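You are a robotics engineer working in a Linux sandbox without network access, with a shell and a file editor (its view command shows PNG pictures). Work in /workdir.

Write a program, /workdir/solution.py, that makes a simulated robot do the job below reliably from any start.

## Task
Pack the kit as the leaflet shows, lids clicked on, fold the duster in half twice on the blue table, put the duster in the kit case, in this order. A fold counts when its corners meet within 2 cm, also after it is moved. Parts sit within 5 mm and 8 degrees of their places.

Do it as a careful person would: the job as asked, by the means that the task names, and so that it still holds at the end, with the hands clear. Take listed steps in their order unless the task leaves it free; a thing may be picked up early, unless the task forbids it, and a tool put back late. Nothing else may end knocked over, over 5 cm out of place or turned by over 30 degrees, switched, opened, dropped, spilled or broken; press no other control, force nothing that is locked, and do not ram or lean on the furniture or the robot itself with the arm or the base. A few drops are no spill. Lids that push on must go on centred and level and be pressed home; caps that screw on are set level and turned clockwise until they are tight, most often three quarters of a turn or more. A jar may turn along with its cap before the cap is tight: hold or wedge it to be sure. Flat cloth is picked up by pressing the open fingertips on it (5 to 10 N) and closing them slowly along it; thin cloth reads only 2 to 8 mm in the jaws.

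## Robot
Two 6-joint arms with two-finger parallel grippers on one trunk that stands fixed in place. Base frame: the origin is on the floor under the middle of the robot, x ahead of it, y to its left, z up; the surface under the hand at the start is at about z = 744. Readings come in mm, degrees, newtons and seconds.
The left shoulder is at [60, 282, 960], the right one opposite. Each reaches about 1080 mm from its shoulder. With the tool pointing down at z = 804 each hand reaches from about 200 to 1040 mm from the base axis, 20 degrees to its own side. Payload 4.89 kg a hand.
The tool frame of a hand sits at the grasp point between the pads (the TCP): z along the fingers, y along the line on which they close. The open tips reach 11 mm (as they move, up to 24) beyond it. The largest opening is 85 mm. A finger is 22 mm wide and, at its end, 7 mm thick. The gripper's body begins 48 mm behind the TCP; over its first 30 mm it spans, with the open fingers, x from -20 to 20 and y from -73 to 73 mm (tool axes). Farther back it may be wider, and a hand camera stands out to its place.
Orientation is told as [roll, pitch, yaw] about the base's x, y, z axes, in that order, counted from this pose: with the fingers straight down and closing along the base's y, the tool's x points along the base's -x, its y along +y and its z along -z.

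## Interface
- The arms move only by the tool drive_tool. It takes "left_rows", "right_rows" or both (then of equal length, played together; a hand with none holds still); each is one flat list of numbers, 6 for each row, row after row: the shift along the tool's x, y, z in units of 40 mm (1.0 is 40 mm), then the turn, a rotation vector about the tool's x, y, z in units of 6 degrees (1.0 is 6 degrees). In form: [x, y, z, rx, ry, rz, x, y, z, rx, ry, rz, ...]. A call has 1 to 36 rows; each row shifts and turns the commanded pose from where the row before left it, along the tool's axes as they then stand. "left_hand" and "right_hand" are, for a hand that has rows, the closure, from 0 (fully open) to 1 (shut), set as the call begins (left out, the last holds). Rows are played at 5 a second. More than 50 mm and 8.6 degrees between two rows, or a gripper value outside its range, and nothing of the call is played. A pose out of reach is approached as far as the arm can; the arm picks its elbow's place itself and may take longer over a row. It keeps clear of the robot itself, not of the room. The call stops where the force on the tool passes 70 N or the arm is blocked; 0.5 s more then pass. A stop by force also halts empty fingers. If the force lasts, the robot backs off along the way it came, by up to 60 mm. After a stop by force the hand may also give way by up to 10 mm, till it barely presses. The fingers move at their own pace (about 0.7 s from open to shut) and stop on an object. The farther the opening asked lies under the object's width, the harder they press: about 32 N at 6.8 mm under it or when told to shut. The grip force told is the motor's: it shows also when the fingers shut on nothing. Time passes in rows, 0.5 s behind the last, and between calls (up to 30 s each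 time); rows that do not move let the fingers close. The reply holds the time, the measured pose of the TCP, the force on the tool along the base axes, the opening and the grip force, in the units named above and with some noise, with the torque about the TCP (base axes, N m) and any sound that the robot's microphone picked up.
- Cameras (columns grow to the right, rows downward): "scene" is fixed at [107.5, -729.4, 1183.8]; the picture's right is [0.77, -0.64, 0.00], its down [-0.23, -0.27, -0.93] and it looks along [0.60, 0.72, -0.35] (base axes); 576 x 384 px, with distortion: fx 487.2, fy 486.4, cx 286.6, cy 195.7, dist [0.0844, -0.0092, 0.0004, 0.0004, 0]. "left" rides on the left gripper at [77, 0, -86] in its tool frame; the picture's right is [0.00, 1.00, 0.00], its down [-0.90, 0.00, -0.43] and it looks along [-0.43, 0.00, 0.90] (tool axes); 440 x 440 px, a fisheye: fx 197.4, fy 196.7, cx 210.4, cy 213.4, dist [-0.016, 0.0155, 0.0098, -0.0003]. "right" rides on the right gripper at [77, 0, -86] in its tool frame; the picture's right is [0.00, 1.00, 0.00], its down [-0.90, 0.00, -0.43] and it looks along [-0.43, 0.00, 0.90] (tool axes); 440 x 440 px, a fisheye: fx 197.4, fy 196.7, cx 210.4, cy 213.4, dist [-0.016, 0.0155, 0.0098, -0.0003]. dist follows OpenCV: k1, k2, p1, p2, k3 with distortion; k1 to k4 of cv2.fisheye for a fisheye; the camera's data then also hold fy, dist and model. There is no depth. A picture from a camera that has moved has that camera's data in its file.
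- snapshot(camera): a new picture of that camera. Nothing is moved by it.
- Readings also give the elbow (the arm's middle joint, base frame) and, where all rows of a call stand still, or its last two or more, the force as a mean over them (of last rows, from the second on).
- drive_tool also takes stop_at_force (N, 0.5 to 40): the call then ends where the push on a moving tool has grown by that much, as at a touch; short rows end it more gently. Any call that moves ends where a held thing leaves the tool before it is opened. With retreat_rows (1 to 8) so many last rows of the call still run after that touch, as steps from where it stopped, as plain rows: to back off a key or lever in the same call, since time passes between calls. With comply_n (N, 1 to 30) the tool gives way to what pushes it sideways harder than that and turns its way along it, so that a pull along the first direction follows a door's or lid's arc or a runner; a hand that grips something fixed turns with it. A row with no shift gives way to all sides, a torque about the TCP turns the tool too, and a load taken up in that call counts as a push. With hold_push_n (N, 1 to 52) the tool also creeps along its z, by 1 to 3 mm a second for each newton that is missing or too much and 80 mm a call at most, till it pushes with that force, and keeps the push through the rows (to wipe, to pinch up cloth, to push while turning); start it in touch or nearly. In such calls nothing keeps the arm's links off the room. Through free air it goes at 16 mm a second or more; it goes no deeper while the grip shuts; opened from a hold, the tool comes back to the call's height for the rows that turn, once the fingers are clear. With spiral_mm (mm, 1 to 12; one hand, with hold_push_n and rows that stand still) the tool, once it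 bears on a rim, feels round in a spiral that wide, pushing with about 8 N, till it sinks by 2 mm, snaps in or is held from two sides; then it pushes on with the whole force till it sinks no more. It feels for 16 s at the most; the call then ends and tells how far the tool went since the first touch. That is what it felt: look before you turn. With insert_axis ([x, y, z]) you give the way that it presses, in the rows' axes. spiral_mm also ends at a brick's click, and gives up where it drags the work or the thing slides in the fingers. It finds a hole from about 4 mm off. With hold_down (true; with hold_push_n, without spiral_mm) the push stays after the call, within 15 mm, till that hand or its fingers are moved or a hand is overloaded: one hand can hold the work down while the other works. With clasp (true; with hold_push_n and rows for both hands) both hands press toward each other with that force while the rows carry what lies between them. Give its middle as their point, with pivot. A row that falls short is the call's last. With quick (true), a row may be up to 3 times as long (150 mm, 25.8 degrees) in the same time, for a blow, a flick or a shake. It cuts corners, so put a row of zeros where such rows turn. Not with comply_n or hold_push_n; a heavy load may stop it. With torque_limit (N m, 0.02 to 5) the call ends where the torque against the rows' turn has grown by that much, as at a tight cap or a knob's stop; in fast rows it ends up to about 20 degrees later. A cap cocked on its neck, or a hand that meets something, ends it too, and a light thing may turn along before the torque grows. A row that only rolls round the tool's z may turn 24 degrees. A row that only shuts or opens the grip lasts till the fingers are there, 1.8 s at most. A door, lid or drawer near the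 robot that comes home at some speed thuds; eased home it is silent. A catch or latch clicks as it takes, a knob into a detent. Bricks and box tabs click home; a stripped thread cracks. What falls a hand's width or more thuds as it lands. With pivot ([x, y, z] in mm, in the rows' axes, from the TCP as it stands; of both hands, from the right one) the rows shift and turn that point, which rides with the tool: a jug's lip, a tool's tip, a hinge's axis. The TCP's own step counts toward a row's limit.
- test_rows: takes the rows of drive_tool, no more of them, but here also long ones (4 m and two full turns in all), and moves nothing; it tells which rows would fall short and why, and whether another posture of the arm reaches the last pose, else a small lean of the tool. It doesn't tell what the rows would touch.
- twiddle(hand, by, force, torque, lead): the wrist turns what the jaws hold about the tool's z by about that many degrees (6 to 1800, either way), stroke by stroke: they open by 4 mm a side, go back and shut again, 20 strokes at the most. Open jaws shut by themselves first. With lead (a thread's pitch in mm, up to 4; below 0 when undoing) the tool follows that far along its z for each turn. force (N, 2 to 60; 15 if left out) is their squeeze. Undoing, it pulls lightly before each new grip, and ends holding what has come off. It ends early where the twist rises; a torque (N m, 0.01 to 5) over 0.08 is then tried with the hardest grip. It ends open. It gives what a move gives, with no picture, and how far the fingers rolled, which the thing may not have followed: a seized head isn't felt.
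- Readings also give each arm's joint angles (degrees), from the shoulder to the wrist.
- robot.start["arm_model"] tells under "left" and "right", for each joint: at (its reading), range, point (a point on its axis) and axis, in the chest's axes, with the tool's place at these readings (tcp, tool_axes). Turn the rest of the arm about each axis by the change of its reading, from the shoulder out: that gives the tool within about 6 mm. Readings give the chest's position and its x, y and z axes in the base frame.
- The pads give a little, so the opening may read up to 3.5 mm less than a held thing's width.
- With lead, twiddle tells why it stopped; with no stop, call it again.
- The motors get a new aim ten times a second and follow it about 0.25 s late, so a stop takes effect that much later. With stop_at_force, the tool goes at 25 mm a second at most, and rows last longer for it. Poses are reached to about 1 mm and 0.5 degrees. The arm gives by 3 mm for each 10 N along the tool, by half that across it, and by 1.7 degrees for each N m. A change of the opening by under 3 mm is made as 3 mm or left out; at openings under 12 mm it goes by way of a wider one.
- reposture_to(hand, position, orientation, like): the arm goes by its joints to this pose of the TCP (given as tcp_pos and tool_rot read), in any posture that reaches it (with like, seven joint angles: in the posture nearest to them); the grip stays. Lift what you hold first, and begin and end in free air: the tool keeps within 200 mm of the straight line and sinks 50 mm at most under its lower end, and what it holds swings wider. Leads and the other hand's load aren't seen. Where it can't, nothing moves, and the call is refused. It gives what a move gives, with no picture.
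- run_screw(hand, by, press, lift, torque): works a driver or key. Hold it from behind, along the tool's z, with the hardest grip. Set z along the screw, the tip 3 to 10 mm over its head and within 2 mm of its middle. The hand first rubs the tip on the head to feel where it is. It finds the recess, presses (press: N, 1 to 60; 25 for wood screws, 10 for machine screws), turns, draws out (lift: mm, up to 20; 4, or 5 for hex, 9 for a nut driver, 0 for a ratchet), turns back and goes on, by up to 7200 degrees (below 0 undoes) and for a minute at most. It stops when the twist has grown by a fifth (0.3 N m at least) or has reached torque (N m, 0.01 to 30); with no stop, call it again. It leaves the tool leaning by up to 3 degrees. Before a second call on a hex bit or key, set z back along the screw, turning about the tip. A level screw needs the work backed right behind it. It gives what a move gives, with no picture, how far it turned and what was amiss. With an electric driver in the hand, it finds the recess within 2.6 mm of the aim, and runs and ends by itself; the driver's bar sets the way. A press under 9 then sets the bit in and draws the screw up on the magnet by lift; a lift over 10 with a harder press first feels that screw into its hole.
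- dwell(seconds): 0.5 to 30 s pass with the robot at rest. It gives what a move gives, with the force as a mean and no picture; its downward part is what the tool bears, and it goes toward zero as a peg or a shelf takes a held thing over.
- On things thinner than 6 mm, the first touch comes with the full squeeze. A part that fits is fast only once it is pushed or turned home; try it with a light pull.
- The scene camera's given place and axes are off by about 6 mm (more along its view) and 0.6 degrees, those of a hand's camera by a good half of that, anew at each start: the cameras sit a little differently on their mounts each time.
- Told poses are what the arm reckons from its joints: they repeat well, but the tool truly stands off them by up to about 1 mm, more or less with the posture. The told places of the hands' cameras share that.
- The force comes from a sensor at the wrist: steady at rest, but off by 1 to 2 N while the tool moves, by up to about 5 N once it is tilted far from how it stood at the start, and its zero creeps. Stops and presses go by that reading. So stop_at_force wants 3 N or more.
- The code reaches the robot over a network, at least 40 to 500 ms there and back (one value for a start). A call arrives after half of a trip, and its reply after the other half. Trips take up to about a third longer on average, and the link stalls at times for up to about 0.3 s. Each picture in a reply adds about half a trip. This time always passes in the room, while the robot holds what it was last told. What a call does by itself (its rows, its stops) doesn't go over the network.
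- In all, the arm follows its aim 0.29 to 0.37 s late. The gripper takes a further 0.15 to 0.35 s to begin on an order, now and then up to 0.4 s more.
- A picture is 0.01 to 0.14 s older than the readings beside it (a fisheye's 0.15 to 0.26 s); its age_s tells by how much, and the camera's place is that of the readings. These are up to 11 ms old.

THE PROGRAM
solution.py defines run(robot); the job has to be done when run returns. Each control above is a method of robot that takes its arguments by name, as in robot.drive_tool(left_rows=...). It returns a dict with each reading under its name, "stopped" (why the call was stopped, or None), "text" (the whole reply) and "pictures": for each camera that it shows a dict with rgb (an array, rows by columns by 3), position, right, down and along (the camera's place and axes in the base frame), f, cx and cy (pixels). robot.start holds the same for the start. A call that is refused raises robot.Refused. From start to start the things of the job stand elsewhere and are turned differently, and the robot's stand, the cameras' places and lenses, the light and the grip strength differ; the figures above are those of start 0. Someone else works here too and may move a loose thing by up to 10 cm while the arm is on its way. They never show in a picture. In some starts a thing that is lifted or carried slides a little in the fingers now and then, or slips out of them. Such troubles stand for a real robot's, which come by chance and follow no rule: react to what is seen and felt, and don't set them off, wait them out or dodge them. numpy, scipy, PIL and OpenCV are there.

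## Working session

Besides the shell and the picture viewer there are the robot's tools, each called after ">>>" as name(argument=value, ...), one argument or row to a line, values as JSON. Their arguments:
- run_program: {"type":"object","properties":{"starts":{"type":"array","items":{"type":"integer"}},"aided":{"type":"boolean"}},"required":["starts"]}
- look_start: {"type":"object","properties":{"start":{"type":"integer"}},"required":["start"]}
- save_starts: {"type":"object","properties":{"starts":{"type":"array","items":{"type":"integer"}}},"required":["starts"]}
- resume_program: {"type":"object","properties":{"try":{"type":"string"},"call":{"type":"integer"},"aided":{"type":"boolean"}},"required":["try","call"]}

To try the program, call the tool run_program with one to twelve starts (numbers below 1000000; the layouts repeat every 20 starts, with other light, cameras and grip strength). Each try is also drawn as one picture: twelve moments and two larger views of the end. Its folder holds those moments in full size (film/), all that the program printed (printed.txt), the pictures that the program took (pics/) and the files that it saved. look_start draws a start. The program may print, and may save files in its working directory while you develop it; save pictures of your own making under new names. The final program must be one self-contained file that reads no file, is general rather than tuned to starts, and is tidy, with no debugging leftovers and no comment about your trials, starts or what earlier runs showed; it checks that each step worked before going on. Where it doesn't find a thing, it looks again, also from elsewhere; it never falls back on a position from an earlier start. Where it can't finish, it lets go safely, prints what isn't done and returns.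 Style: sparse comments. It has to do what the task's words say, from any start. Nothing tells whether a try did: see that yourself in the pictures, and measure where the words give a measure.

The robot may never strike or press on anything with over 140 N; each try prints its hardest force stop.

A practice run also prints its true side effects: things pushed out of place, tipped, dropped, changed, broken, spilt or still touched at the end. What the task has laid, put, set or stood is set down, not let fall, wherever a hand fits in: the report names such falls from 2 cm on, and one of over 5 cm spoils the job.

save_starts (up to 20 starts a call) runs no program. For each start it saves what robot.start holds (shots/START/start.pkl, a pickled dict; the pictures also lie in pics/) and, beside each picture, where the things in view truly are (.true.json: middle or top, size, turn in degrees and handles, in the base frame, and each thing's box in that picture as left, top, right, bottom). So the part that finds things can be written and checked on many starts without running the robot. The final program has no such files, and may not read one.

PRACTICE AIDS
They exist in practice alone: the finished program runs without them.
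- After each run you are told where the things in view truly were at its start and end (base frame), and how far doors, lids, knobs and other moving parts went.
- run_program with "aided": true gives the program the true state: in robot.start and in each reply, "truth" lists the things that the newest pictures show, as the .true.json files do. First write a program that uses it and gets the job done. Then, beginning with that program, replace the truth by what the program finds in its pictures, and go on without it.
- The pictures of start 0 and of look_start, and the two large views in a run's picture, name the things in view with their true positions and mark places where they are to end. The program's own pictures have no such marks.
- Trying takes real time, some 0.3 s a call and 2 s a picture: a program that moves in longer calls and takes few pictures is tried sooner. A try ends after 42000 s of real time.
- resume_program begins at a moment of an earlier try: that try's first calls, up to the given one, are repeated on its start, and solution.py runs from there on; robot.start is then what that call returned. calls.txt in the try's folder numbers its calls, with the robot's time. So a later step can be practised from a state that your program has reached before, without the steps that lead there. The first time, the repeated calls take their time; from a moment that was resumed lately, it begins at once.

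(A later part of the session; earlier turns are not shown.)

```bash
cd /workdir && sed -n 262,420p dev/src/6_cloth.py
```

```text
                break
        return force + max(zero.values())

    def pinch(self, poses, width, force=7, slowly=False, layered=False):
        """Presses the open fingertips on the cloth and closes them along it."""
        rig, hands = self.rig, list(poses)
        push = self.press(poses, width, force)
        for opening in range(width - 5, 12, -6) if slowly else ():
            rig.stay(hands, 2, grip=opening, hold_push_n=push)
        rig.stay(hands, 5, grip=0, hold_push_n=push)
        rig.shift(hands, UP * 14, step=7)
        if not all(self.holds(hand) and rig.width(hand) > FOUR_LAYERS * layered for hand in hands):
            dbg("WIDTH", [rig.width(hand) for hand in HANDS])  #D
            self.unpinch(poses, 2 * width if layered else width + 6, force)
            raise Trouble("the fingers missed the duster")
        return {hand: rig.pose(hand) for hand in hands}

    def pinch_layers(self, poses):
        """A pinch at the first fold raises a ridge in both layers; the packing hand follows it to the open edge."""
        room, rig, hand = self.room, self.rig, self.room.packer
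        rig.move({h: pose + vec(0, 0, 50, 0, 0, 0) for h, pose in poses.items()})
        self.pinch({OTHER[hand]: poses[OTHER[hand]]}, CREASE, slowly=True, layered=True)
        dbg("LIFT", "walk")  #D
        rig.rise([OTHER[hand]], room.z + 14, step=8)
        along = unit(poses[OTHER[hand]][:2] - poses[hand][:2])
        for inward, width, force in ((44, 22, 6), (0, 24, 5)):
            pose = poses[hand] + vec(inward * along, 0, 0, inward * along / 5)
            if self.holds(hand):
                rig.shift([hand], -9 * UP, step=5)
                rig.stay([hand], 1, grip=width)
                rig.move({hand: pose + vec(0, 0, 28, 0, 0, 0)}, step=10)
            else:
                rig.move({hand: pose + vec(0, 0, 45, 0, 0, 0)}, grip=width)
            dbg_hang(self, "arch", 0)  #D
            self.pinch({hand: pose}, width, force, slowly=True, layered=True)
            dbg_hang(self, "pinched", rig.width(hand))  #D
        return {h: rig.pose(h) for h in HANDS}

    def unpinch(self, poses, width, force=4, onward=None):
        """Opens the fingers while they press on the cloth, which pulls the pinched pleat flat."""
        rig, hands = self.rig, list(poses)
        push = self.press(poses, 0, force)
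        for opening in np.linspace(0, width, 4)[1:]:
            rig.stay(hands, 3, grip=opening, hold_push_n=push)
        for stroke in () if onward is None else (-18, 52):
            rig.shift(hands, vec(stroke * onward, 0), step=6, hold_push_n=push)
        rig.shift(hands, 30 * UP, step=10)
        rig.rise(hands, self.room.z + 150)

    def release(self, hands, width=30):
        rig = self.rig
        rig.stay(hands, 3, grip=width)
        rig.move({hand: rig.pose(hand) - vec(rig.tool(hand)[1][:, 2] * 28, 0, 0, 0) for hand in hands}, step=10)
        rig.rise(hands, self.room.z + 150)

    def draw_out(self, sheet, whim):
        """Hangs the duster from its likeliest corner and lays it out before the robot."""
        room, options = self.room, []
        corners = squareness(sheet.outline) + ramp(corner_angles(sheet.outline, 20), 170, 90) / 3
        if self.loose_end is not None:
            corners += norm(sheet.outline - self.loose_end) < 70
        self.loose_end = None
        for i in np.flatnonzero(corners == ndimage.maximum_filter1d(corners, 15, mode="wrap")):
            tip = sheet.outline[i]
            inward = unit(np.take(sheet.outline, range(i - 15, i + 16), 0, mode="wrap").mean(0) - tip)
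            for hand, askew in itertools.product(HANDS, (0, 30, -30)):
                yaw = wrap(bearing(inward) + 90 + askew, heading(hand, tip), 180)
                floor = np.interp(room.gap_to_case(tip + 35 * inward), (0, 30), (DECK * room.size, 0))
                pose = level_reach(hand, vec(tip + 35 * inward, room.z + floor, yaw, 0, 0))
                if pose is not None and room.table_coordinates(pose)[0] > 25:
                    options.append((corners[i] + inward @ (whim - (0, 0.25)) - abs(askew) / 200 - norm(pose[4:]) / 150
                                    - distance(hand, tip) / 5000 + min(self.gap_to_things(hand, pose), 10) / 10, hand, pose))
        if not options:
            raise Trouble("the duster is out of reach")
        _, hand, pose = max(options, key=lambda o: o[0])
        dbg_plan("draw", {hand: pose})  #D
        self.rig.travel({hand: pose + vec(0, 0, 130, 0, 0, 0), OTHER[hand]: self.aside(OTHER[hand], min(
            pose[:2], self.place(135, -SIDE[hand] * 150), key=lambda p: p[1] * SIDE[hand]))}, grip=PLEAT)
        self.pinch({hand: pose}, PLEAT)
        outer = np.sign(left_of(toward(pose[3])) @ (pose[:2] - sheet.middle)) * SIDE[hand]
        yaw = wrap(self.across - 90 * outer, heading(hand, self.place(135)))
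        yaw = np.clip(yaw, *(heading(hand, self.place(135)) + vec(-140, 140)))
        way = [{hand: vec(self.place(135, 45 + sideways * SIDE[hand]), room.z + height, yaw, 0, 0)}
               for sideways, height in ((-190, 400), (-190, 370), (125, 55), (165, 18), (165, 0))]
        lift = [pose + vec(0, 0, 200, 0, 0, 0)]
        if room.gap_to_case(sheet.middle) < 50:  # it must hang clear of the kit before it leaves the case
            lift = [vec(p[:2], room.z + 510, p[3:]) for p in (pose, way[0][hand])]
        self.carry([{hand: p} for p in lift] + way[:1], step=30, rest=6)
        self.carry(way[1:4], step=22)
        self.unpinch(way[4], PLEAT)
        self.middle, self.held_line = self.place(135, 45), None

    def spread(self, sheet, whim):
        """Takes the likeliest edge in both hands, pulls it taut and lays the duster down behind it."""
        room, outline, tried = self.room, sheet.outline, []
        for _, first, last in straight_sides(outline, room.inward, whim):
            ends = outline[[first, last]]
            inward = left_of(unit(ends[1] - ends[0]))
            if len(tried) > 9:
                break
            if any(norm(ends - t).max() < 40 for t in tried):
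                continue
            if self.held_line is not None and cdist(ends, self.held_line).min(1).max() < 45:
                continue
            tried.append(ends)
            points = []
            for along in (range(first + 8, first + 40), range(last - 8, last - 40, -1)):
                edge = np.take(outline, along, 0, mode="wrap")
                depths = [cv2.pointPolygonTest(outline.astype(np.float32), p, True) for p in edge + (PLEAT + 12) * inward]
                points.append(edge[np.minimum(depths, 8).argmax()] + (PLEAT / 2 + 10) * inward)
            usable = norm(points[0] - points[1]) > 95 and room.table_coordinates(np.array(points))[:, 0].min() > 28
            poses = usable and (self.two_hand_grip(*points[::-1]) or self.two_hand_grip(*points))
            dbg("side", _, ends.ravel(), bool(poses))  #D
            if poses:
                dbg_plan("spread", poses)  #D
                self.held_line = ends
                self.go(self.approach(poses), grip=PLEAT)
                self.lay_out(self.pinch(poses, PLEAT), toward(bearing(inward) + self.skew(poses)) @ room.inward > 0)
                return
        self.draw_out(sheet, whim)

    def leaning(self, poses, xy, height, turn, lean):
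        """The hands at a station, their fingers pointing back at the robot, more so where the arms need the room."""
        options = [self.moved(poses, xy, height, turn, -tilt) for tilt in range(lean, 41, 5)]
        return max(options, key=lambda option: min(0, *[elbow_room(*item) for item in option.items()]))

    def shake(self):
        steps = np.diff(vec(0, [40, -40] * 4, 25, -15, np.zeros(4)))[:, None] * vec(self.room.inward, 0) / 40
        self.rig.play({hand: np.c_[steps @ self.rig.tool(hand)[1], 0 * steps] for hand in HANDS}, quick=True)

    def lay_out(self, poses, toward_robot):
        """Pulls the held edge taut and lays the duster down behind it, over the table's edge if that is the way."""
        middle, turn = (poses["left"][:2] + poses["right"][:2]) / 2, self.skew(poses)
        self.carry([self.moved(poses, middle + (self.place(190) - middle) * t, 80 + 250 * t ** 0.5, turn * t)
                    for t in np.linspace(0, 1, 6)], step=30)
        poses = {hand: vec(self.rig.pose(hand)[:3], wrap(self.across, poses[hand][3] + turn, 180), 0, 0) for hand in HANDS}
        span = norm(poses["left"][:2] - poses["right"][:2])
        if span < 252:
            self.carry([self.moved(poses, self.place(190), 330, wider=260 - span)], step=3, stop_at_force=3.5)
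            span = norm(self.rig.pose("left")[:2] - self.rig.pose("right")[:2]) - 6
        for hand, pose in poses.items():
            outward = SIDE[hand] * toward(self.across)
            pose[:2], pose[4:] = outward * span / 2, -outward * splay_for(span)
        self.carry([self.moved(poses, self.place(190), 360)])
        self.shake()
        dbg_hang(self, "span", span * (1 - 2 * toward_robot))  #D
        if toward_robot:
            end, way = 82, [self.moved(poses, self.place(depth), height)
                            for depth, height in ((370, 330), (370, 280), (305, 230), (105, 48), (82, 18))]
        else:
            end, way = 300, [self.leaning(poses, self.room.on_table(depth, self.lane), height, 0, 0)
                             for depth, height in ((-35, 350), (-35, 120), (50, 60), (self.margin + 285, 44),
                                                   (self.margin + 300, 18))]
        self.carry(way[:1], step=25, rest=4)
        self.carry(way[1:], step=20)
        onward = -1 if toward_robot else 1
        self.unpinch(self.moved(poses, self.place(end), 0), PLEAT, onward=onward * self.room.inward)
        self.held_line = np.linspace(self.place(end + 50 * onward, -170), self.place(end + 50 * onward, 170), 30)
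        self.middle = self.place(190)
```

```bash
cd /workdir && cat dev/src/3_motion.py dev/src/9_run.py dev/ed.py
```

```text
# A pose is x, y, z of the shut fingertips, the yaw, and the fingers' lean toward x and y.
def frame(pose):
    axes = spin(pose[5], -pose[4], 0) @ spin(0, 0, pose[3]) @ np.diag([-1.0, 1.0, -1.0])
    return pose[:3] - axes[:, 2] * TIP, axes


def pose_of(tip, axes, near_yaw):
    lean = unit(axes[:2, 2]) * np.degrees(np.arccos(min(1, -axes[2, 2])))
    return vec(tip, wrap(bearing(-spin(-lean[1], lean[0], 0) @ axes[:, 0]), near_yaw), lean)


def tip_gain(width):
    """How far the fingertips advance while they close from this width."""
    return TIP - 11 - 57 * (np.sqrt(1 - (width / 114 - 0.1045) ** 2) - 0.768)


def shoulder(hand):
    return vec(60, 420 * SIDE[hand], 960)


def heading(hand, xy):
    """The direction of the arm's plane with the wrist over this point."""
    way = xy[:2] - shoulder(hand)[:2]
    return bearing(way) + SIDE[hand] * np.degrees(np.arcsin(min(1, 134 / norm(way))))


def distance(hand, xy):
    return norm(xy[..., :2] - shoulder(hand)[:2])


def wrist_joints(hand, tcp, axes):
    """The wrist's two joints and the forearm's end."""
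    wrist = tcp - axes[:, 2] * 242
    across = vec(left_of(toward(heading(hand, wrist))), 0)
    inner = wrist - 100 * unit(np.cross(axes[:, 2], across))
    return wrist, inner, inner + SIDE[hand] * 134 * across


def stretch_of(hand, pose):
    """The distance that upper arm and forearm have to span."""
    return norm(wrist_joints(hand, *frame(pose))[2] - shoulder(hand))


def arm_balls(hand, pose):
    """Hand, camera and forearm as balls: x, y, z and radius."""
    tcp, axes = frame(pose)
    joints = wrist_joints(hand, tcp, axes)
    span = joints[2] - shoulder(hand)
    elbow = joints[2] - span / 2 + UP * np.sqrt(max(408 ** 2 - span @ span / 4, 0))
    hand_balls = np.array([(0, 12, 8, 14), (0, -12, 8, 14), (0, 28, -38, 22), (0, -28, -38, 22), (0, 35, -78, 32),
                           (0, -35, -78, 32), (80, 0, -92, 28), (0, 0, -130, 42), (0, 0, -185, 45)])
    return np.vstack([np.c_[tcp + hand_balls[:, :3] @ axes.T, hand_balls[:, 3]], at_height(np.array(joints), 60),
                      at_height(np.linspace(joints[2], elbow, 7), 50)])


def elbow_room(hand, pose):
    """The room to spare from the trunk, the arm's own base and the other shoulder; below 0 there is too little."""
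    centres, radii = np.hsplit(arm_balls(hand, pose), [3])
    gaps = [norm(np.maximum(abs(centres - (60, 0, 700)) - (100, 520, 97), 0)) - 15,
            norm(centres - (150, -315 * SIDE[hand], 960)) - 70, distance(hand, centres[:11]) - 112]
    return min(stretch_of(hand, pose) - 195, *[(gap - radii[:len(gap), 0]).min() for gap in gaps])


def gap_to(points, hand, pose):
    balls = arm_balls(hand, pose)
    return (cdist(balls[:, :3], points).min(1) - balls[:, 3]).min()


def gap_between_arms(poses):
    a, b = (arm_balls(hand, within_reach(hand, pose)) for hand, pose in poses.items())
    return (cdist(a[:, :3], b[:, :3]) - a[:, 3:] - b[:, 3]).min()


def within_reach(hand, pose):
    """The pose, leaning outward as far as the arm needs it to."""
    pose = vec(pose)
    for _ in range(6):
        missing = stretch_of(hand, pose) - FULL_STRETCH
        if missing < 0.1:
            break
        pose[4:] += toward(heading(hand, pose)) * min(missing / 5, 8)
    return pose


def hand_boxes(width):
    """The gripper and its camera as boxes in the tool's frame."""
    half, end = width / 2, TIP - tip_gain(width)
    return [(vec(-11, half - 1, -15), vec(11, half + 9, end)), (vec(-11, -half - 9, -15), vec(11, 1 - half, end)),
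            (vec(-14, half - 2, -30), vec(14, half + 24, end - 12)),
            (vec(-14, -half - 24, -30), vec(14, 2 - half, end - 12)), (vec(-45, -80, -100), vec(25, 80, -24))]


class Rig:
    """The two hands and their cameras."""

    def __init__(self, robot):
        self.robot, self.now = robot, robot.start
        self.cameras = {hand: Camera() for hand in HANDS}
        self.opened = True

    def tool(self, hand):
        turn = Rotation.from_euler("xyz", self.now[hand + "_tool_rot"], degrees=True).as_matrix()
        return vec(self.now[hand + "_tcp_pos"]), turn @ np.diag([-1.0, 1.0, -1.0])

    def pose(self, hand):
        tcp, axes = self.tool(hand)
        return pose_of(tcp + axes[:, 2] * TIP, axes, heading(hand, tcp - axes[:, 2] * 242))

    def width(self, hand):
        return self.now[hand + "_gripper_width"]

    def force(self, hand):
        return vec(self.now.get(hand + "_mean force", self.now[hand + "_force"]))

    def view(self, hand, picture=None, held=()):
        picture = picture or self.robot.snapshot(camera=hand)["pictures"][hand]
        return View(picture, self.cameras[hand], self.tool(hand), hand_boxes(self.width(hand)) + list(held))

    def play(self, rows, grip=None, **options):
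        """Plays the rows; tells whether a touch that was asked for ended them."""
        if grip is not None:
            self.opened = all(grip > max(self.width(hand) - 2, 0) for hand in rows)
            options.update({hand + "_hand": float(np.clip(1 - grip / 85, 0, 1)) for hand in rows})
        for first in range(0, len(next(iter(rows.values()))), 36):
            part = {hand + "_rows": np.ravel(r[first:first + 36]).tolist() for hand, r in rows.items()}
            try:
                self.now = self.robot.drive_tool(**part, **options)
            except self.robot.Refused as refusal:
                raise Trouble(refusal) from refusal
            if self.now["stopped"]:
                if "as was asked" not in self.now["text"] and "spiral_mm" not in options:
                    raise (Slip if "left the tool" in self.now["stopped"] else Trouble)(self.now["stopped"])
                return True
        return False

    def stay(self, hands, count, **options):
        self.play({hand: np.zeros((count, 6)) for hand in hands}, **options)

    def move(self, ways, step=45, turn=8, rest=0, **options):
        """Moves each hand through its poses, the hands in step with each other."""
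        ways = {hand: np.vstack([self.pose(hand), way]) for hand, way in ways.items()}
        legs = np.diff(np.array(list(ways.values())), axis=1)
        counts = np.ceil(np.maximum(norm(legs[..., :3]) / step, norm(legs[..., 3:]) / turn).max(0) + 1e-6)
        for slower in (1, 1.3, 2, 4):
            times = vec(0, *[i + np.arange(1, n + 1) / n for i, n in enumerate(np.ceil(counts * slower))])
            rows = {}
            for hand, way in ways.items():
                poses = np.array([np.interp(times, range(len(way)), column) for column in way.T]).T
                frames = [frame(poses[0])] + [frame(within_reach(hand, p)) for p in poses[1:]]
                frames += frames[-1:] * rest
                rows[hand] = np.array([vec((q - p) @ a / 40, Rotation.from_matrix(a.T @ b).as_rotvec(degrees=True) / 6)
                                       for (p, a), (q, b) in zip(frames, frames[1:])])
            if all(norm(r[:, :3]).max() < 1.24 and norm(r[:, 3:]).max() < 1.42 for r in rows.values()):
                break
        try:
            touched = self.play(rows, **options)
        except Slip:
            if not self.opened:
                raise
            return self.move({hand: way[-1] for hand, way in ways.items()}, step, turn, rest, **options)
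        if not touched and any(norm(self.pose(hand)[:3] - way[-1, :3]) > 30 for hand, way in ways.items()):
            raise Trouble("a hand did not get where it was sent")
        return touched

    def travel(self, ways, **options):
        """Moves the empty hands together or, if the arms are in each other's way, in turn."""
        for hands in (HANDS, ["right"], ["left"]):
            try:
                self.move({hand: ways[hand] for hand in hands}, **options)
                if hands == HANDS:
                    return
            except Trouble:
                continue
        self.move(ways, **options)

    def shift(self, hands, by, **options):
        return self.move({hand: self.pose(hand) + vec(by, 0, 0, 0) for hand in hands}, **options)

    def rise(self, hands, z, **options):
        """Straight up to at least this height."""
        poses = {hand: self.pose(hand) for hand in hands}
        self.move({hand: vec(p[:2], max(p[2], z), p[3:]) for hand, p in poses.items()}, **options)
def surveyed(rig):
    for attempt in range(4):
        try:
            if attempt:
                rig.travel({hand: vec(500 + 80 * attempt, 280 * SIDE[hand], 1130, 0, 0, 0) for hand in HANDS}, rest=1)
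            room = Room(rig, [rig.view(hand, None if attempt else rig.robot.start["pictures"][hand]) for hand in HANDS])
            room.survey(attempt)
            return room
        except FAULTS as trouble:
            reason = trouble
            dbg("TROUBLE", "survey", trouble)  #D
    raise reason


def give_up(rig):
    """Lowers what a hand still holds till it rests, lets go of it and takes the hands up."""
    for hand in HANDS:
        with contextlib.suppress(Trouble):
            if rig.width(hand) > 0.6 and rig.now[hand + "_finger_force"] > 8:
                rig.shift([hand], -400 * UP, step=5, stop_at_force=4)
                rig.stay([hand], 2, grip=rig.width(hand) + 15)
            rig.shift([hand], 100 * UP, step=20)


def run(robot):
    robot = Spy(robot)  #D
    rig, to_do = Rig(robot), [*PARTS, "duster"]
    try:
        room = surveyed(rig)
        packer = Packer(room)
        for part in PARTS.values():
            packer.pack(part)
            to_do.remove(part.name)
        Folder(room).finish()
        for hand in HANDS:
            room.park(hand)
        print("Done: the kit is packed and the folded duster lies in the case.")
    except FAULTS as trouble:
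        give_up(rig)
        print(f"Not done: {', '.join(to_do)} ({trouble}).")
    finally:  #D
        dbg_save()  #D
import glob
def sub(n,*pairs):
    f=glob.glob('/workdir/dev/src/%s*.py'%n)[0]; t=open(f).read()
    for a,b in pairs:
        assert a in t,(f,a); t=t.replace(a,b)
    open(f,'w').write(t)
def cut(n,a,b,new):
    f=glob.glob('/workdir/dev/src/%s*.py'%n)[0]; t=open(f).read(); i=t.index(a); j=t.index(b,i) if b else len(t)
    open(f,'w').write(t[:i]+new+t[j:])
```

```bash
cd /workdir && ls runs | tail -15 && ls runs/069_start238 && tail -5 runs/069_start238/calls.txt && cat runs/069_start238/printed.txt | head -20 && cat dev/src/8_dbg.py
```

```text
068_start234
068_start235
068_start236
069_start237
069_start238
069_start239
069_start240
069_start241
069_start242
069_start243
069_start244
069_start245
069_start246
069_start247
069_start248
calls.txt
film
film.png
pics
printed.txt
solution.py
853 2123.3 s drive_tool
854 2124.5 s drive_tool
855 2125.6 s drive_tool
856 2127.8 s drive_tool
857 2129.9 s drive_tool
Not done: duster (the duster is not folded and in the case).
import pickle, time
np.set_printoptions(precision=2, suppress=True, linewidth=260)
NAMES = {'black jar': 'black cream jar', 'brown jar': 'brown cream jar', 'black lid': 'black jar lid', 'brown lid': 'brown jar lid', 'brush': 'suede brush', 'bottle': 'cleaner bottle', 'cap': 'bottle cap'}
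TRUTH, SHOTS = {}, []
RNG = np.random.default_rng()
INJECT = {}
def dbg(*a):
    with open("log.txt", "a") as f: print(*[round(float(x), 2) if isinstance(x, (float, np.floating)) else x for x in a], file=f)
class Spy:
    def __init__(s, robot):
        s.robot, s.start, s.Refused, s.last = robot, robot.start, robot.Refused, robot.start; s.note(robot.start)
        if all(h in (robot.start.get('pictures') or {}) for h in HANDS):
            for h in HANDS: s.shot(h, robot.start)
        else: s.start = s.last = robot.dwell(seconds=0.5)
    def note(s, r):
        for t in r.get('truth') or []: TRUTH[t['name'] + ('_top' if 'top' in t else '')] = t
    def shot(s, h, r):
        SHOTS.append(dict(hand=h, pic=r['pictures'][h], now={k: v for k, v in s.last.items() if k not in ('pictures', 'text', 'truth')}, T=dict(TRUTH), tag=''))
    def snapshot(s, camera):
        r = s.robot.snapshot(camera=camera); s.note(r); s.shot(camera, r); dbg('  #%d' % (len(SHOTS) - 1), camera); return r
    def __getattr__(s, name):
        def call(**k):
            import sys
            if 0 and sys._getframe(3).f_code.co_name == 'carry' and sys._getframe(4).f_code.co_name == 'put':
                part = sys._getframe(3).f_locals['part']; rows = k['right_rows']; n = len(rows) // 6
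                if n < 36 and n > 3 and INJECT.pop(part.name, 0):
                    cut = 6 * max(1, n - 4 - int(RNG.integers(0, 12))); w = s.last['right_gripper_width']
                    s.robot.drive_tool(right_rows=rows[:cut]); s.robot.drive_tool(right_rows=rows[cut:cut + 18], right_hand=1 - (w + 6) / 85)
                    r = s.last = s.robot.drive_tool(right_rows=[0, 0, -.5, 0, 0, 0] * 3, right_hand=1 - (w - 9) / 85); r['stopped'] = 'injected'; return r
            r = s.last = getattr(s.robot, name)(**k); s.note(r)
            hs = [h for h in HANDS if h + '_rows' in k] or HANDS
            extra = [l[:110] for l in r['text'].split('\n') if not l.startswith(('left_', 'right_', 'chest', 'time', 'truth')) and 'joints allow' not in l]
            dbg('    %.1f' % r['time'], *['%s=%.2f' % (a[:9], b) for a, b in k.items() if 'rows' not in a], *['%s %s %s F%s w%.1f' % (h[0], r[h + '_tcp_pos'], r[h + '_tool_rot'], r[h + '_force'], r[h + '_gripper_width']) for h in hs], *extra)
            return r
        return call
def tag(name, **k): SHOTS and SHOTS[-1].update(tag=name, **k)
def dbg_save():
    pickle.dump(SHOTS, open('shots.pkl', 'wb'))
def state(room): return dict(z=room.z, size=room.size, case=room.case, errors={h: c.error.copy() for h, c in room.rig.cameras.items()}, tints={h: c.tint for h, c in room.rig.cameras.items()}, packed=list(room.packed), front=room.front, inward=room.inward, depth=room.depth, length=room.length)
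def dbg_parts(room, views):
    tag('survey', room=state(room))
    if not TRUTH: return
    c, t = TRUTH['kit case'], TRUTH['blue table_top']; n = toward(wrap(t['yaw'], 0, 90))
    dbg('SURVEY dz', room.z - t['top'][2], 'case', room.case[:2] - c['centre'][:2], wrap(room.case[2] - c['yaw']), 'ds', 100 * room.size - c['size'][0] / 2.48, 'front', room.table_coordinates(vec(t['top'][:2]) - n * t['size'][1] / 2), bearing(room.inward) - bearing(n), room.depth, room.length,
        'parts', [int(norm(room.spots[n].xy - TRUTH[m]['centre'][:2])) if n in room.spots else None for n, m in NAMES.items() if n not in room.packed])
def dbg_lost(room, part, options):
    tag('lost', part=part.name, room=state(room))
    if not TRUTH: return
    t = TRUTH[NAMES[part.name]]
    dbg('LOST', part.name, 'true tilt', t['tilt'], 'foot', t['foot_top_z'][0] - room.z, 'casegap', room.gap_to_case(vec(t['centre'])), [(int(norm(s.xy - t['centre'][:2])), s.tilt, int(s.floor), round(float(c), 2)) for s, c in sorted(options, key=lambda o: -o[1])[:4]])
def dbg_pick(room, view, part, place, score, share, within):
    tag('pick' if within > 10 else 'near', part=part.name, room=state(room))
    if TRUTH: dbg('PICK' if within > 10 else 'NEAR', 'left' if view.camera is room.rig.cameras['left'] else 'right', part.name, (place[:2] - TRUTH[NAMES[part.name]]['centre'][:2]) @ view.tool[1][:2, :2], score, share)
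def dbg_put(room, hand, part, goal, foot):
    tag('put', part=part.name, room=state(room))
    if not TRUTH: return
    p, R = room.rig.tool(hand); t = TRUTH[NAMES[part.name]]
    dbg('HELD', part.name, (t['centre'] - p) @ R - UP * (foot - part.shape.height * room.size / 2), t.get('tilt'))
def dbg_done(room, part):
    tag('done', part=part.name, room=state(room))
    if not TRUTH: return
    t = TRUTH[NAMES[part.name]]
    dbg('DONE', part.name, t['centre'] - vec(room.in_case(part.along, ROW), room.z + (part.seat + part.shape.height / 2) * room.size), t.get('tilt'))
TOPS = []
def true_corners(room):
    if 'duster' not in TRUTH: return None
    C = np.array(TRUTH['duster']['own_corners']); return np.c_[room.table_coordinates(C), C[:, 2] - room.z]
def spreads(C): D = cdist(C, C); return ' '.join('%d%d:%d' % (i, j, D[i, j]) for i in range(4) for j in range(i))
def dbg_sheet(f, view, sheet, whole):
    room = f.room; tag('sheet', room=state(room), middle=f.middle, held_line=f.held_line, lane=f.lane)
    c = sheet.middle if sheet else f.middle; G = grid(c - 230, c + 230, 1)[::-1, ::-1]
    im = np.clip(pixels(view.rgb, view.project(at_height(G, room.z + 2))) * 1.2, 0, 255).astype(np.uint8).copy()
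    px = lambda q: (int(round(c[1] + 230 - q[1])), int(round(c[0] + 230 - q[0])))
    for q in (sheet.outline[::3] if sheet else []): cv2.circle(im, px(q), 0, (0, 0, 0), -1)
    if TRUTH:
        for i, q in enumerate(TRUTH['duster']['own_corners']): cv2.circle(im, px(q), 4, (255, 0, 0), 1); cv2.putText(im, str(i), (px(q)[0] + 6, px(q)[1]), 0, .6, (255, 0, 0), 2)
        C = true_corners(room); dbg('SHEET', len(TOPS), whole, int(sheet.area) if sheet else 0, C.round().astype(int).tolist(), spreads(C), TRUTH['duster']['lies_open'])
    TOPS.append((im, px)); cv2.imwrite('top%02d.png' % (len(TOPS) - 1), im[..., ::-1])
def dbg_flat(f, corners, raised, missing):
    if not TRUTH: return dbg('FLAT', raised, missing)
    C = np.array(TRUTH['duster']['own_corners']); C = C[cdist(corners, C[:, :2]).argmin(1)]
    dbg('FLAT', raised.round(), missing.round(), 'z', (C[:, 2] - f.room.z).round(), 'off', norm(C[:, :2] - corners).round())
def dbg_plan(name, poses):
    im, px = TOPS[-1]; dbg('PLAN', name, *poses.values(), gap_between_arms(poses) if len(poses) > 1 else '')
    for h, p in poses.items(): e = left_of(toward(p[3])) * 18; cv2.line(im, px(p[:2] - e), px(p[:2] + e), (0, 0, 255) if h == 'left' else (255, 0, 255), 3)
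    cv2.putText(im, name, (5, 450), 0, .9, (255, 255, 255), 2); cv2.imwrite('top%02d.png' % (len(TOPS) - 1), im[..., ::-1])
def dbg_hang(f, name, value):
    if not TRUTH: return dbg('HANG', name, value)
    f.rig.robot.snapshot(camera='right'); tag('hang'); C = true_corners(f.room)
    dbg('HANG', name, value, 'tip', f.rig.pose('right')[2] - f.room.z, C.round().astype(int).tolist(), spreads(C))
def resume_room(robot, run):
    import os
    k = int(os.getcwd().split('start')[-1]); SH = pickle.load(open('/workdir/runs/%03d_start%d/shots.pkl' % (run, k), 'rb'))
    st = [s['room'] for s in SH if 'room' in s][-1]; rig = Rig(robot); room = Room.__new__(Room); room.rig, room.packer = rig, 'right'
    for h in HANDS: rig.cameras[h].error, rig.cameras[h].tint = st['errors'][h].copy(), st['tints'][h]
    room.__dict__.update(st); vs = []; T = dict(TRUTH); TRUTH.clear()
    for s in SH[2:8]: rig.now = s['now']; vs.append(rig.view(s['hand'], s['pic']))
    room.find_parts(vs); rig.now = robot.start; TRUTH.update(T); return room
def tumble(part, spot):
    import sys
    dbg('FACE', part.name, TRUTH[NAMES[part.name]].get('tilt') if TRUTH else -1, spot.tilt)
    todo = INJECT.get(part.name)
    if not todo: return spot
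    if not sys._getframe(2).f_locals['turn']: return spot._replace(tilt=spot.tilt or 180)
    dbg('TUMBLE', part.name); INJECT[part.name] -= 1
    return spot._replace(tilt=180) if not spot.tilt else spot._replace(yaw=spot.yaw + 180)
```

```bash
cd /workdir && cat dev/src/5_pack.py
```

```text
class Packer:
    """Puts the parts in their places in the case. Heights of feet are counted from the table."""

    def __init__(self, room):
        self.room, self.rig, self.size = room, room.rig, room.size
        self.holder, self.pitch, self.by_ends = None, 0, False

    def girth(self, part):
        return 2 * part.shape.half[int(self.by_ends)] * self.size

    def holds(self, hand, part):
        return hand == self.holder and -7.5 < self.rig.width(hand) - self.girth(part) < 7

    def grasp_pose(self, part, xy, foot, yaw):
        z = self.room.z + foot + part.hold * self.size - tip_gain(self.girth(part))
        return vec(xy[:2], z, yaw, self.pitch * toward(yaw))

    def cramp(self, hand, xy, yaw):
        """The room that the arm lacks at this grasp, and the pitch of the fingers that makes it least."""
        lacks = {pitch: max(-elbow_room(hand, vec(xy, self.room.z + 25, yaw, pitch * toward(yaw))), 0)
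                 for pitch in (0, -12, 12, -20, 20, -28, 28)}
        return min(lacks.values()), min(lacks, key=lacks.get)

    def freest_yaw(self, hand, part, spot):
        """The yaw at which the open hand has most room around the part."""
        ahead, half = heading(hand, spot.xy), min(self.girth(part) + 20, 85) / 2
        yaws = wrap(spot.yaw + vec(0, 180) + (0 if part.shape.round else 90), ahead)
        if part.shape.round and spot.tilt != 90:
            yaws = ahead + np.arange(-150, 151, 10)
        points = self.room.obstacles(part) - vec(spot.xy, spot.floor + part.hold * self.size)
        boxes = [((-11, -half - 9, 0), (11, half + 9, 99)), ((-20, -half - 30, 28), (20, half + 30, 199)),
                 ((-45, -73, 70), (45, 73, 199)), ((-105, -25, 88), (0, 25, 199))]

        def room_at(yaw):
            local = points @ spin(0, 0, yaw)
            gap = min(np.maximum(low - local, local - high).max(1).min() for low, high in boxes)
            return min(gap, 25) - abs(yaw - ahead) / 30 - 99 * (abs(yaw - ahead) > 160) - self.cramp(hand, spot.xy, yaw)[0]

        return max(yaws, key=room_at)

    def carry(self, hand, part, goal, clearance=20):
        """Takes the held part to the goal by the lowest way."""
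        room, start, points = self.room, self.rig.pose(hand), self.room.obstacles(part)
        radius, hold = norm(part.shape.points[:, :2]).max() * self.size, part.hold * self.size
        ground = self.grasp_pose(part, goal, 0, 0)[2]
        sag = np.clip(part.shape.height * self.size - hold - clearance, 2, 25)  # it may slide in the fingers
        t = np.linspace(0, 1, 3 + int(max(norm(goal[:2] - start[:2]) / 20, abs(goal[3] - start[3]) / 7)))[:, None]
        ways = []
        for bend in np.arange(-180, 181, 45):
            way = start + (goal - start) * t
            way[:, :2] += left_of(unit(goal[:2] - start[:2])) * bend * 4 * t * (1 - t)
            headroom = np.interp(cdist(way[:, :2], points[:, :2]), vec(radius + 22, radius + 34, 90, 112, 125),
                                 vec(-sag, hold + 30, hold + 70, hold + 88, 250))
            foot = np.maximum(points[:, 2] - headroom, 0).max(1) + clearance
            way[:, 2] = ground + foot
            astray = (np.maximum(90 - room.table_coordinates(way)[:, 0], 0) + np.maximum(distance(hand, way) - 890, 0)
                      + np.maximum(330 - distance(hand, way), 0))
            ways.append((norm(np.diff(way[:, :2], axis=0)) @ (foot + astray)[1:], way))
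        way = min(ways, key=lambda w: w[0])[1]
        way[-1, 2] = max(way[-1, 2], goal[2])
        self.rig.move({hand: way}, step=28, rest=1)
        if not self.holds(hand, part):
            raise Trouble(f"the {part.name} slipped from the fingers")

    def sight(self, view, part, spot, within):
        """Checks in a new picture that the part is still there, and tells exactly where."""
        z, places, options = self.room.z, spot.xy + grid((-within, -within), (within, within), 2).reshape(-1, 2), []
        for tilt in (0,) if part.shape in (LID, BRUSH) else (0, 90):
            match, score = best_match([view], part, places, z, self.size, tilt, spot.floor)
            place, share = fit_solid(view, part.shape, vec(match.xy, z + spot.floor), match.yaw, self.size, tilt)
            options.append((match, place, score, share))
            if share > 0.85:
                break
        match, place, score, share = max(options, key=lambda o: o[2] + o[3] - o[0].tilt / 450)
        dbg_pick(self.room, view, part, place, score, share, within)  #D
        if score < 0.4:
            raise Trouble(f"the {part.name} is not where it was")
        return match._replace(xy=place[:2], yaw=place[2]) if share > 0.4 else match

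    def which_way_up(self, view, part, spot, last_yaw):
        """Reads from bristles, a neck or a hollow what a part's outline does not tell."""
        def sample(image, local, height):
            return pixels(image, view.project(at_height(local, height) @ spin(0, 0, spot.yaw).T * self.size
                                              + vec(spot.xy, self.room.z + spot.floor)))

        half, height = part.shape.half, part.shape.height
        if part.shape is BRUSH:
            light = sample(view.light, grid((-0.55, -0.8), (0.55, 0.8), 0.022)[[0, -1]] * half, height)
            bristles = np.median(abs(light - ndimage.gaussian_filter1d(light, 6)), 1) > 0.028
            return spot._replace(yaw=spot.yaw + 180 * bristles[1], tilt=90 * bristles.sum())
        if part.shape is JAR and spot.tilt:
            flanks = grid((0.34 * height, half[1] - 5), (0.43 * height, half[1] + 3), 0.5)
            neck = sum(end * sample(view.blue, flanks * (end, side), half[0]).sum() for end in (-1, 1) for side in (-1, 1))
            return spot._replace(yaw=spot.yaw + 180 * (neck < 0))
        if part.shape is CAP and spot.tilt:
            return spot._replace(yaw=wrap(spot.yaw, last_yaw, 180))
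        if part.on:
            light = sample(view.light, np.multiply.outer(vec(45, 75, 79, 83, 87) / 100, half * toward(np.arange(0, 360, 10))),
                           height)
            dip = np.quantile(light[0] - light[1:].min(0), 0.2)
            return spot._replace(tilt=180 * (dip > 0.1 if part.shape is LID else dip < -0.25))
        return spot

    def come_over(self, hand, part):
        """Takes the open hand over the part; tells how it lies and the yaw at which to grasp it."""
        rig, room = self.rig, self.room
        spot, here, self.by_ends = room.spots[part.name], rig.pose(hand), False
        yaw = self.freest_yaw(hand, part, spot)
        self.pitch = self.cramp(hand, spot.xy, yaw)[1]
        over = vec(spot.xy + 60 * toward(yaw), room.z + 125 * self.size, yaw, self.pitch * toward(yaw))
        rig.move({hand: [vec(here[:2], max(here[2], over[2]), here[3:]), over]}, grip=self.girth(part) + 20, rest=1)
        view = rig.view(hand)
        spot = room.spots[part.name] = self.which_way_up(view, part, self.sight(view, part, spot, 20), spot.yaw)
        spot = room.spots[part.name] = tumble(part, spot)  #D
        if part.shape.round and spot.tilt != 90:
            return spot, yaw
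        return spot, wrap(spot.yaw + (0 if part.shape.round else 90), yaw, 180)

    def pick(self, hand, part):
        """Grasps the part from above; one that has fallen over is first taken to a roomy place and stood up."""
        rig, room = self.rig, self.room
        room.park(OTHER[hand])
        for turn in range(7):
            spot, yaw = self.come_over(hand, part)
            if spot.tilt and turn:
                self.turn_over(hand, part, spot, yaw if spot.tilt == 180 and part.shape.round else spot.yaw + 180)
                continue
            held = part._replace(hold=min(part.hold, 0.55 * part.shape.half[0])) if spot.tilt else part
            grasp = self.grasp_pose(held, spot.xy, spot.floor, yaw)
            top = room.z + spot.floor + part.shape.cloud(self.size, 0, spot.tilt)[:, 2].max()
            rig.move({hand: [vec(grasp[:2], z, grasp[3:]) for z in (rig.pose(hand)[2], top + 10)]}, step=35, rest=1)
            if norm(self.sight(rig.view(hand), part, spot, 14).xy - spot.xy) > 10 + spot.floor:
                raise Trouble(f"the {part.name} has been moved")
            self.seize(hand, part, grasp)
            if not spot.tilt:
                return
            self.set_down(hand, held, 28, self.sideways(hand, part, 13)[:2])
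        raise Trouble(f"the {part.name} could not be stood up")

    def seize(self, hand, part, grasp, short=3):
        if self.rig.move({hand: grasp}, step=5, stop_at_force=6) and self.rig.pose(hand)[2] > grasp[2] + short:
            raise Trouble(f"the fingers met something at the {part.name}")
        self.rig.stay([hand], 1, grip=self.girth(part) - 10)
        self.holder = hand
        if not self.holds(hand, part):
            raise Trouble(f"the fingers missed the {part.name}")

    def lower(self, hand, goal):
        """Goes down till the touch; tells how far above the goal it came."""
        self.rig.move({hand: goal - vec(0, 0, 8, 0, 0, 0)}, step=3, stop_at_force=4)
        return self.rig.pose(hand)[2] - goal[2]

    def let_go(self, hand, part):
        self.rig.stay([hand], 1, grip=self.girth(part) + 9)
        self.holder = None
        self.rig.shift([hand], UP * ((part.shape.height - part.hold) * self.size + 18), step=20)

    def free_places(self, hand, part, spare=0):
        """Bare table that both this hand and the packing hand reach, the best places first."""
        room = self.room
        cells = room.cells[::4, ::4].reshape(-1, 2)
        free = np.minimum(ndimage.distance_transform_edt(np.pad(room.bare, 1))[1:-1:4, 1:-1:4].ravel() * 3,
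                          cdist(cells, self.room.obstacles(part)[:, :2]).min(1))
        far = np.maximum(np.maximum(distance(hand, cells), distance(room.packer, cells)), 1230 - cells[:, 0])
        merit = np.minimum(free - spare, 85) - np.maximum(far + spare, 850) - norm(cells - self.rig.pose(hand)[:2]) / 50
        return cells[np.argsort(-merit)]

    def set_down(self, hand, part, clearance=20, xy=None):
        spot, before = self.room.spots[part.name], self.rig.pose(hand)[3]
        xy = self.free_places(hand, part)[0] if xy is None else xy
        yaw = (heading(hand, xy) + heading(self.room.packer, xy)) / 2
        self.carry(hand, part, self.grasp_pose(part, xy, 0, yaw), clearance)
        self.lower(hand, self.grasp_pose(part, xy, 0, yaw))
        self.let_go(hand, part)
        self.room.spots[part.name] = Spot(xy, yaw + (spot.yaw - before if spot.tilt else 90), spot.tilt, 0.0)

    def leaning(self, part, xy, height, yaw, lean):
        """The pose that has the fingertips at this place when they hold the part."""
        down, ahead = tip_gain(self.girth(part)) * toward(lean)
        return vec(xy + ahead * toward(yaw), self.room.z + height - down, yaw, lean * toward(yaw))

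    def sideways(self, hand, part, height):
        """A pose with room for the arm in which the fingers lie nearly level; more so for a lid, which has to tip over."""
        things, lean = self.room.obstacles(part) + UP * self.room.z, -73 if part.shape is LID else -60
        poses = [self.leaning(part, xy, height, heading(hand, xy) + 90 * SIDE[hand], lean)
                 for xy in self.free_places(hand, part, 60)[:600:8]]
        return max(poses, key=lambda pose: min(gap_to(things, hand, pose), elbow_room(hand, pose), 20))

    def turn_over(self, hand, part, spot, yaw):
        """Sets a fallen part down on the side that faces this way."""
        rig, ahead, further = self.rig, heading(hand, spot.xy), 13 * (part.shape is LID)
        length, _, height = np.ptp(part.shape.cloud(self.size, 0, spot.tilt), axis=0)
        yaw, hold = np.clip(wrap(yaw, ahead), ahead - 168, ahead + 168), max(0.4 * length, 13)
        self.by_ends, up = True, vec(UP, 0, 0, 0)
        grasp = self.leaning(part, spot.xy + toward(yaw) * (length / 2 - hold), spot.floor + max(0.35 * height, 9), yaw,
                             30 + further)
        rig.move({hand: [grasp + 120 * up, grasp + 60 * up]}, grip=self.girth(part) + 20, rest=1)
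        self.seize(hand, part, grasp, short=12)
        goal = self.sideways(hand, part, hold)
        lift = up * (30 if norm(goal[:2] - grasp[:2]) < 100 else 130)
        rig.move({hand: [grasp + lift, goal + lift, goal + 20 * up]}, step=25)
        self.lower(hand, goal - 10 * up)
        rig.stay([hand], 1, grip=self.girth(part) + 20)
        self.holder = None
        rig.shift([hand], -70 * rig.tool(hand)[1][:, 2] + 15 * UP, step=15)
        rig.move({hand: [rig.pose(hand) + 120 * up, vec(goal[:2], self.room.z + 200, goal[3], 0, 0)]})
        xy = goal[:2] + (8 + further + 0.9 * tip_gain(self.girth(part))) * toward(goal[3])
        self.room.spots[part.name] = Spot(xy, goal[3] + 180, 0 if further else spot.tilt - 90, 0.0)

    def put(self, hand, part):
        rig, room = self.rig, self.room
        xy, seat = room.in_case(part.along, ROW), part.seat * self.size
        yaw = wrap(room.case[2] + (0 if part.shape.round else 90), heading(hand, xy), 180)
        self.carry(hand, part, self.grasp_pose(part, xy, seat + 34, yaw))
        half, foot = part.shape.half[::-1] * self.size + 2, TIP - tip_gain(self.girth(part)) + part.hold * self.size
        view = rig.view(hand, held=[(vec(-half, foot - part.shape.height * self.size - 2), vec(half, foot + 2))])
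        if not room.track_case([view]):
            raise Trouble("the case is not where it was")
        goal = self.grasp_pose(part, room.in_case(part.along, ROW), seat, wrap(room.case[2], yaw, 90))
        dbg_put(room, hand, part, goal, foot)  #D
        rig.move({hand: vec(goal[:2], min(rig.pose(hand)[2], goal[2] + 24 + part.shape.height / 3), goal[3:])}, step=15, rest=1)
        high = self.lower(hand, goal)
        dbg("high", part.name, high)  #D
        for radius in (3, 6):
            if 3.5 < high < 15 * self.size:
                rig.stay([hand], 3, hold_push_n=10, spiral_mm=radius)
                high, before = rig.pose(hand)[2] - goal[2], high
                dbg("spiral", part.name, rig.pose(hand)[:3] - goal[:3])  #D
                if high < before - 3:
                    break
        if not -6 < high < 10:
            raise Trouble(f"the {part.name} does not go in")
        self.let_go(hand, part)

    def press(self, hand, part):
        """Feels with shut fingertips that the part is down, and clicks a lid on."""
        rig, pose = self.rig, self.rig.pose(hand)
        top = vec(pose[:2], self.room.z + (part.seat + part.shape.height) * self.size, pose[3], 0, 0)
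        rig.stay([hand], 1, grip=0)
        high = self.lower(hand, top)
        dbg("top", part.name, high)  #D
        if high < -2.8:
            raise Trouble(f"the {part.name} is not in its place")
        home = high < 3 and not part.on
        if part.on and high < 4:
            for force in (35, 52):
                rig.stay([hand], 8, hold_push_n=force)
                home = "snap" in rig.now["text"] or "click" in rig.now["text"]
                dbg("pressed", part.name, force, rig.pose(hand)[:3] - top[:3], home)  #D
                if home:
                    break
            home = home or rig.pose(hand)[2] - top[2] < 0.8
        rig.shift([hand], UP * (15 + 0.46 * rig.force(hand)[2]), step=15)
        if not home:
            rig.stay([hand], 1, grip=self.girth(part) + 16)
            self.seize(hand, part, self.grasp_pose(part, top, part.seat * self.size + high, top[3]))
            raise Trouble(f"the {part.name} is not home")

    def recover(self, part):
        """Sets down what a hand still holds and takes the hands up."""
        for hand in HANDS:
            if self.holds(hand, part):
                self.set_down(hand, part, 45)
        self.rig.rise(HANDS, self.room.z + 200)

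    def fetch(self, part, attempt):
        """Gets the part into the packing hand; the other hand brings it nearer where that is needed."""
        room, hand = self.room, self.room.packer
        if attempt:
            self.recover(part)
            room.look_again(attempt, part)
        if part.name not in room.spots:
            raise Trouble(f"the {part.name} was not found")
        own, other = (distance(h, room.spots[part.name].xy) for h in (hand, OTHER[hand]))
        self.pick(OTHER[hand] if own > max(890, other) or other < 300 else hand, part)
        if self.holder != hand or self.pitch:
            self.set_down(self.holder, part)
            self.pick(hand, part)

    def pack(self, part):
        """A part that is lost right over its place may have dropped in, which is felt for before it is looked for."""
        rig, room, hand, dropped_in = self.rig, self.room, self.room.packer, False
        for attempt in range(12):
            try:
                if dropped_in:
                    above = room.z + (part.seat + part.shape.height) * self.size + 30
                    rig.rise([hand], above, step=15)
                    rig.move({hand: vec(room.in_case(part.along, ROW), above, rig.pose(hand)[3], 0, 0)}, step=15)
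                else:
                    self.fetch(part, attempt)
                    self.put(hand, part)
                self.press(hand, part)
                room.packed.append(part.name)
                return
            except FAULTS as trouble:
                reason = trouble
                dbg("TROUBLE", part.name, trouble)  #D
                at_place = norm(rig.pose(hand)[:2] - room.in_case(part.along, ROW)) < 25
                dropped_in = at_place and not dropped_in and not self.holds(hand, part)
        self.recover(part)
        raise reason
```

```bash
cd /workdir && diff <(python3 - <<'E'
print(open('solution.py').read(),end='')
E
) dev/final_069.py && echo same; ls runs/069_start238/film runs/069_start238/pics | tail -30; sed -n 765,790p runs/069_start238/calls.txt
```

```text
same
596_right.json
596_right.png
598_right.json
598_right.png
618_right.json
618_right.png
646_right.json
646_right.png
674_right.json
674_right.png
701_right.json
701_right.png
728_right.json
728_right.png
755_right.json
755_right.png
782_right.json
782_right.png
784_left.json
784_left.png
785_right.json
785_right.png
792_right.json
792_right.png
794_left.json
794_left.png
795_right.json
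795_right.png
815_right.json
815_right.png
765 2008.5 s drive_tool
766 2011.0 s drive_tool
767 2012.7 s drive_tool
768 2018.9 s drive_tool
769 2021.4 s drive_tool
770 2022.9 s drive_tool
771 2024.5 s drive_tool
772 2026.9 s drive_tool
773 2028.7 s drive_tool
774 2030.6 s drive_tool
775 2032.8 s drive_tool
776 2034.7 s drive_tool
777 2036.4 s drive_tool
778 2038.0 s drive_tool
779 2039.1 s drive_tool
780 2040.3 s drive_tool
781 2041.4 s drive_tool
782 2042.5 s drive_tool
783 2043.7 s drive_tool
784 2044.8 s drive_tool
785 2046.0 s drive_tool
786 2047.1 s drive_tool
787 2048.2 s drive_tool
788 2049.4 s drive_tool
789 2050.5 s drive_tool
790 2051.6 s drive_tool
```

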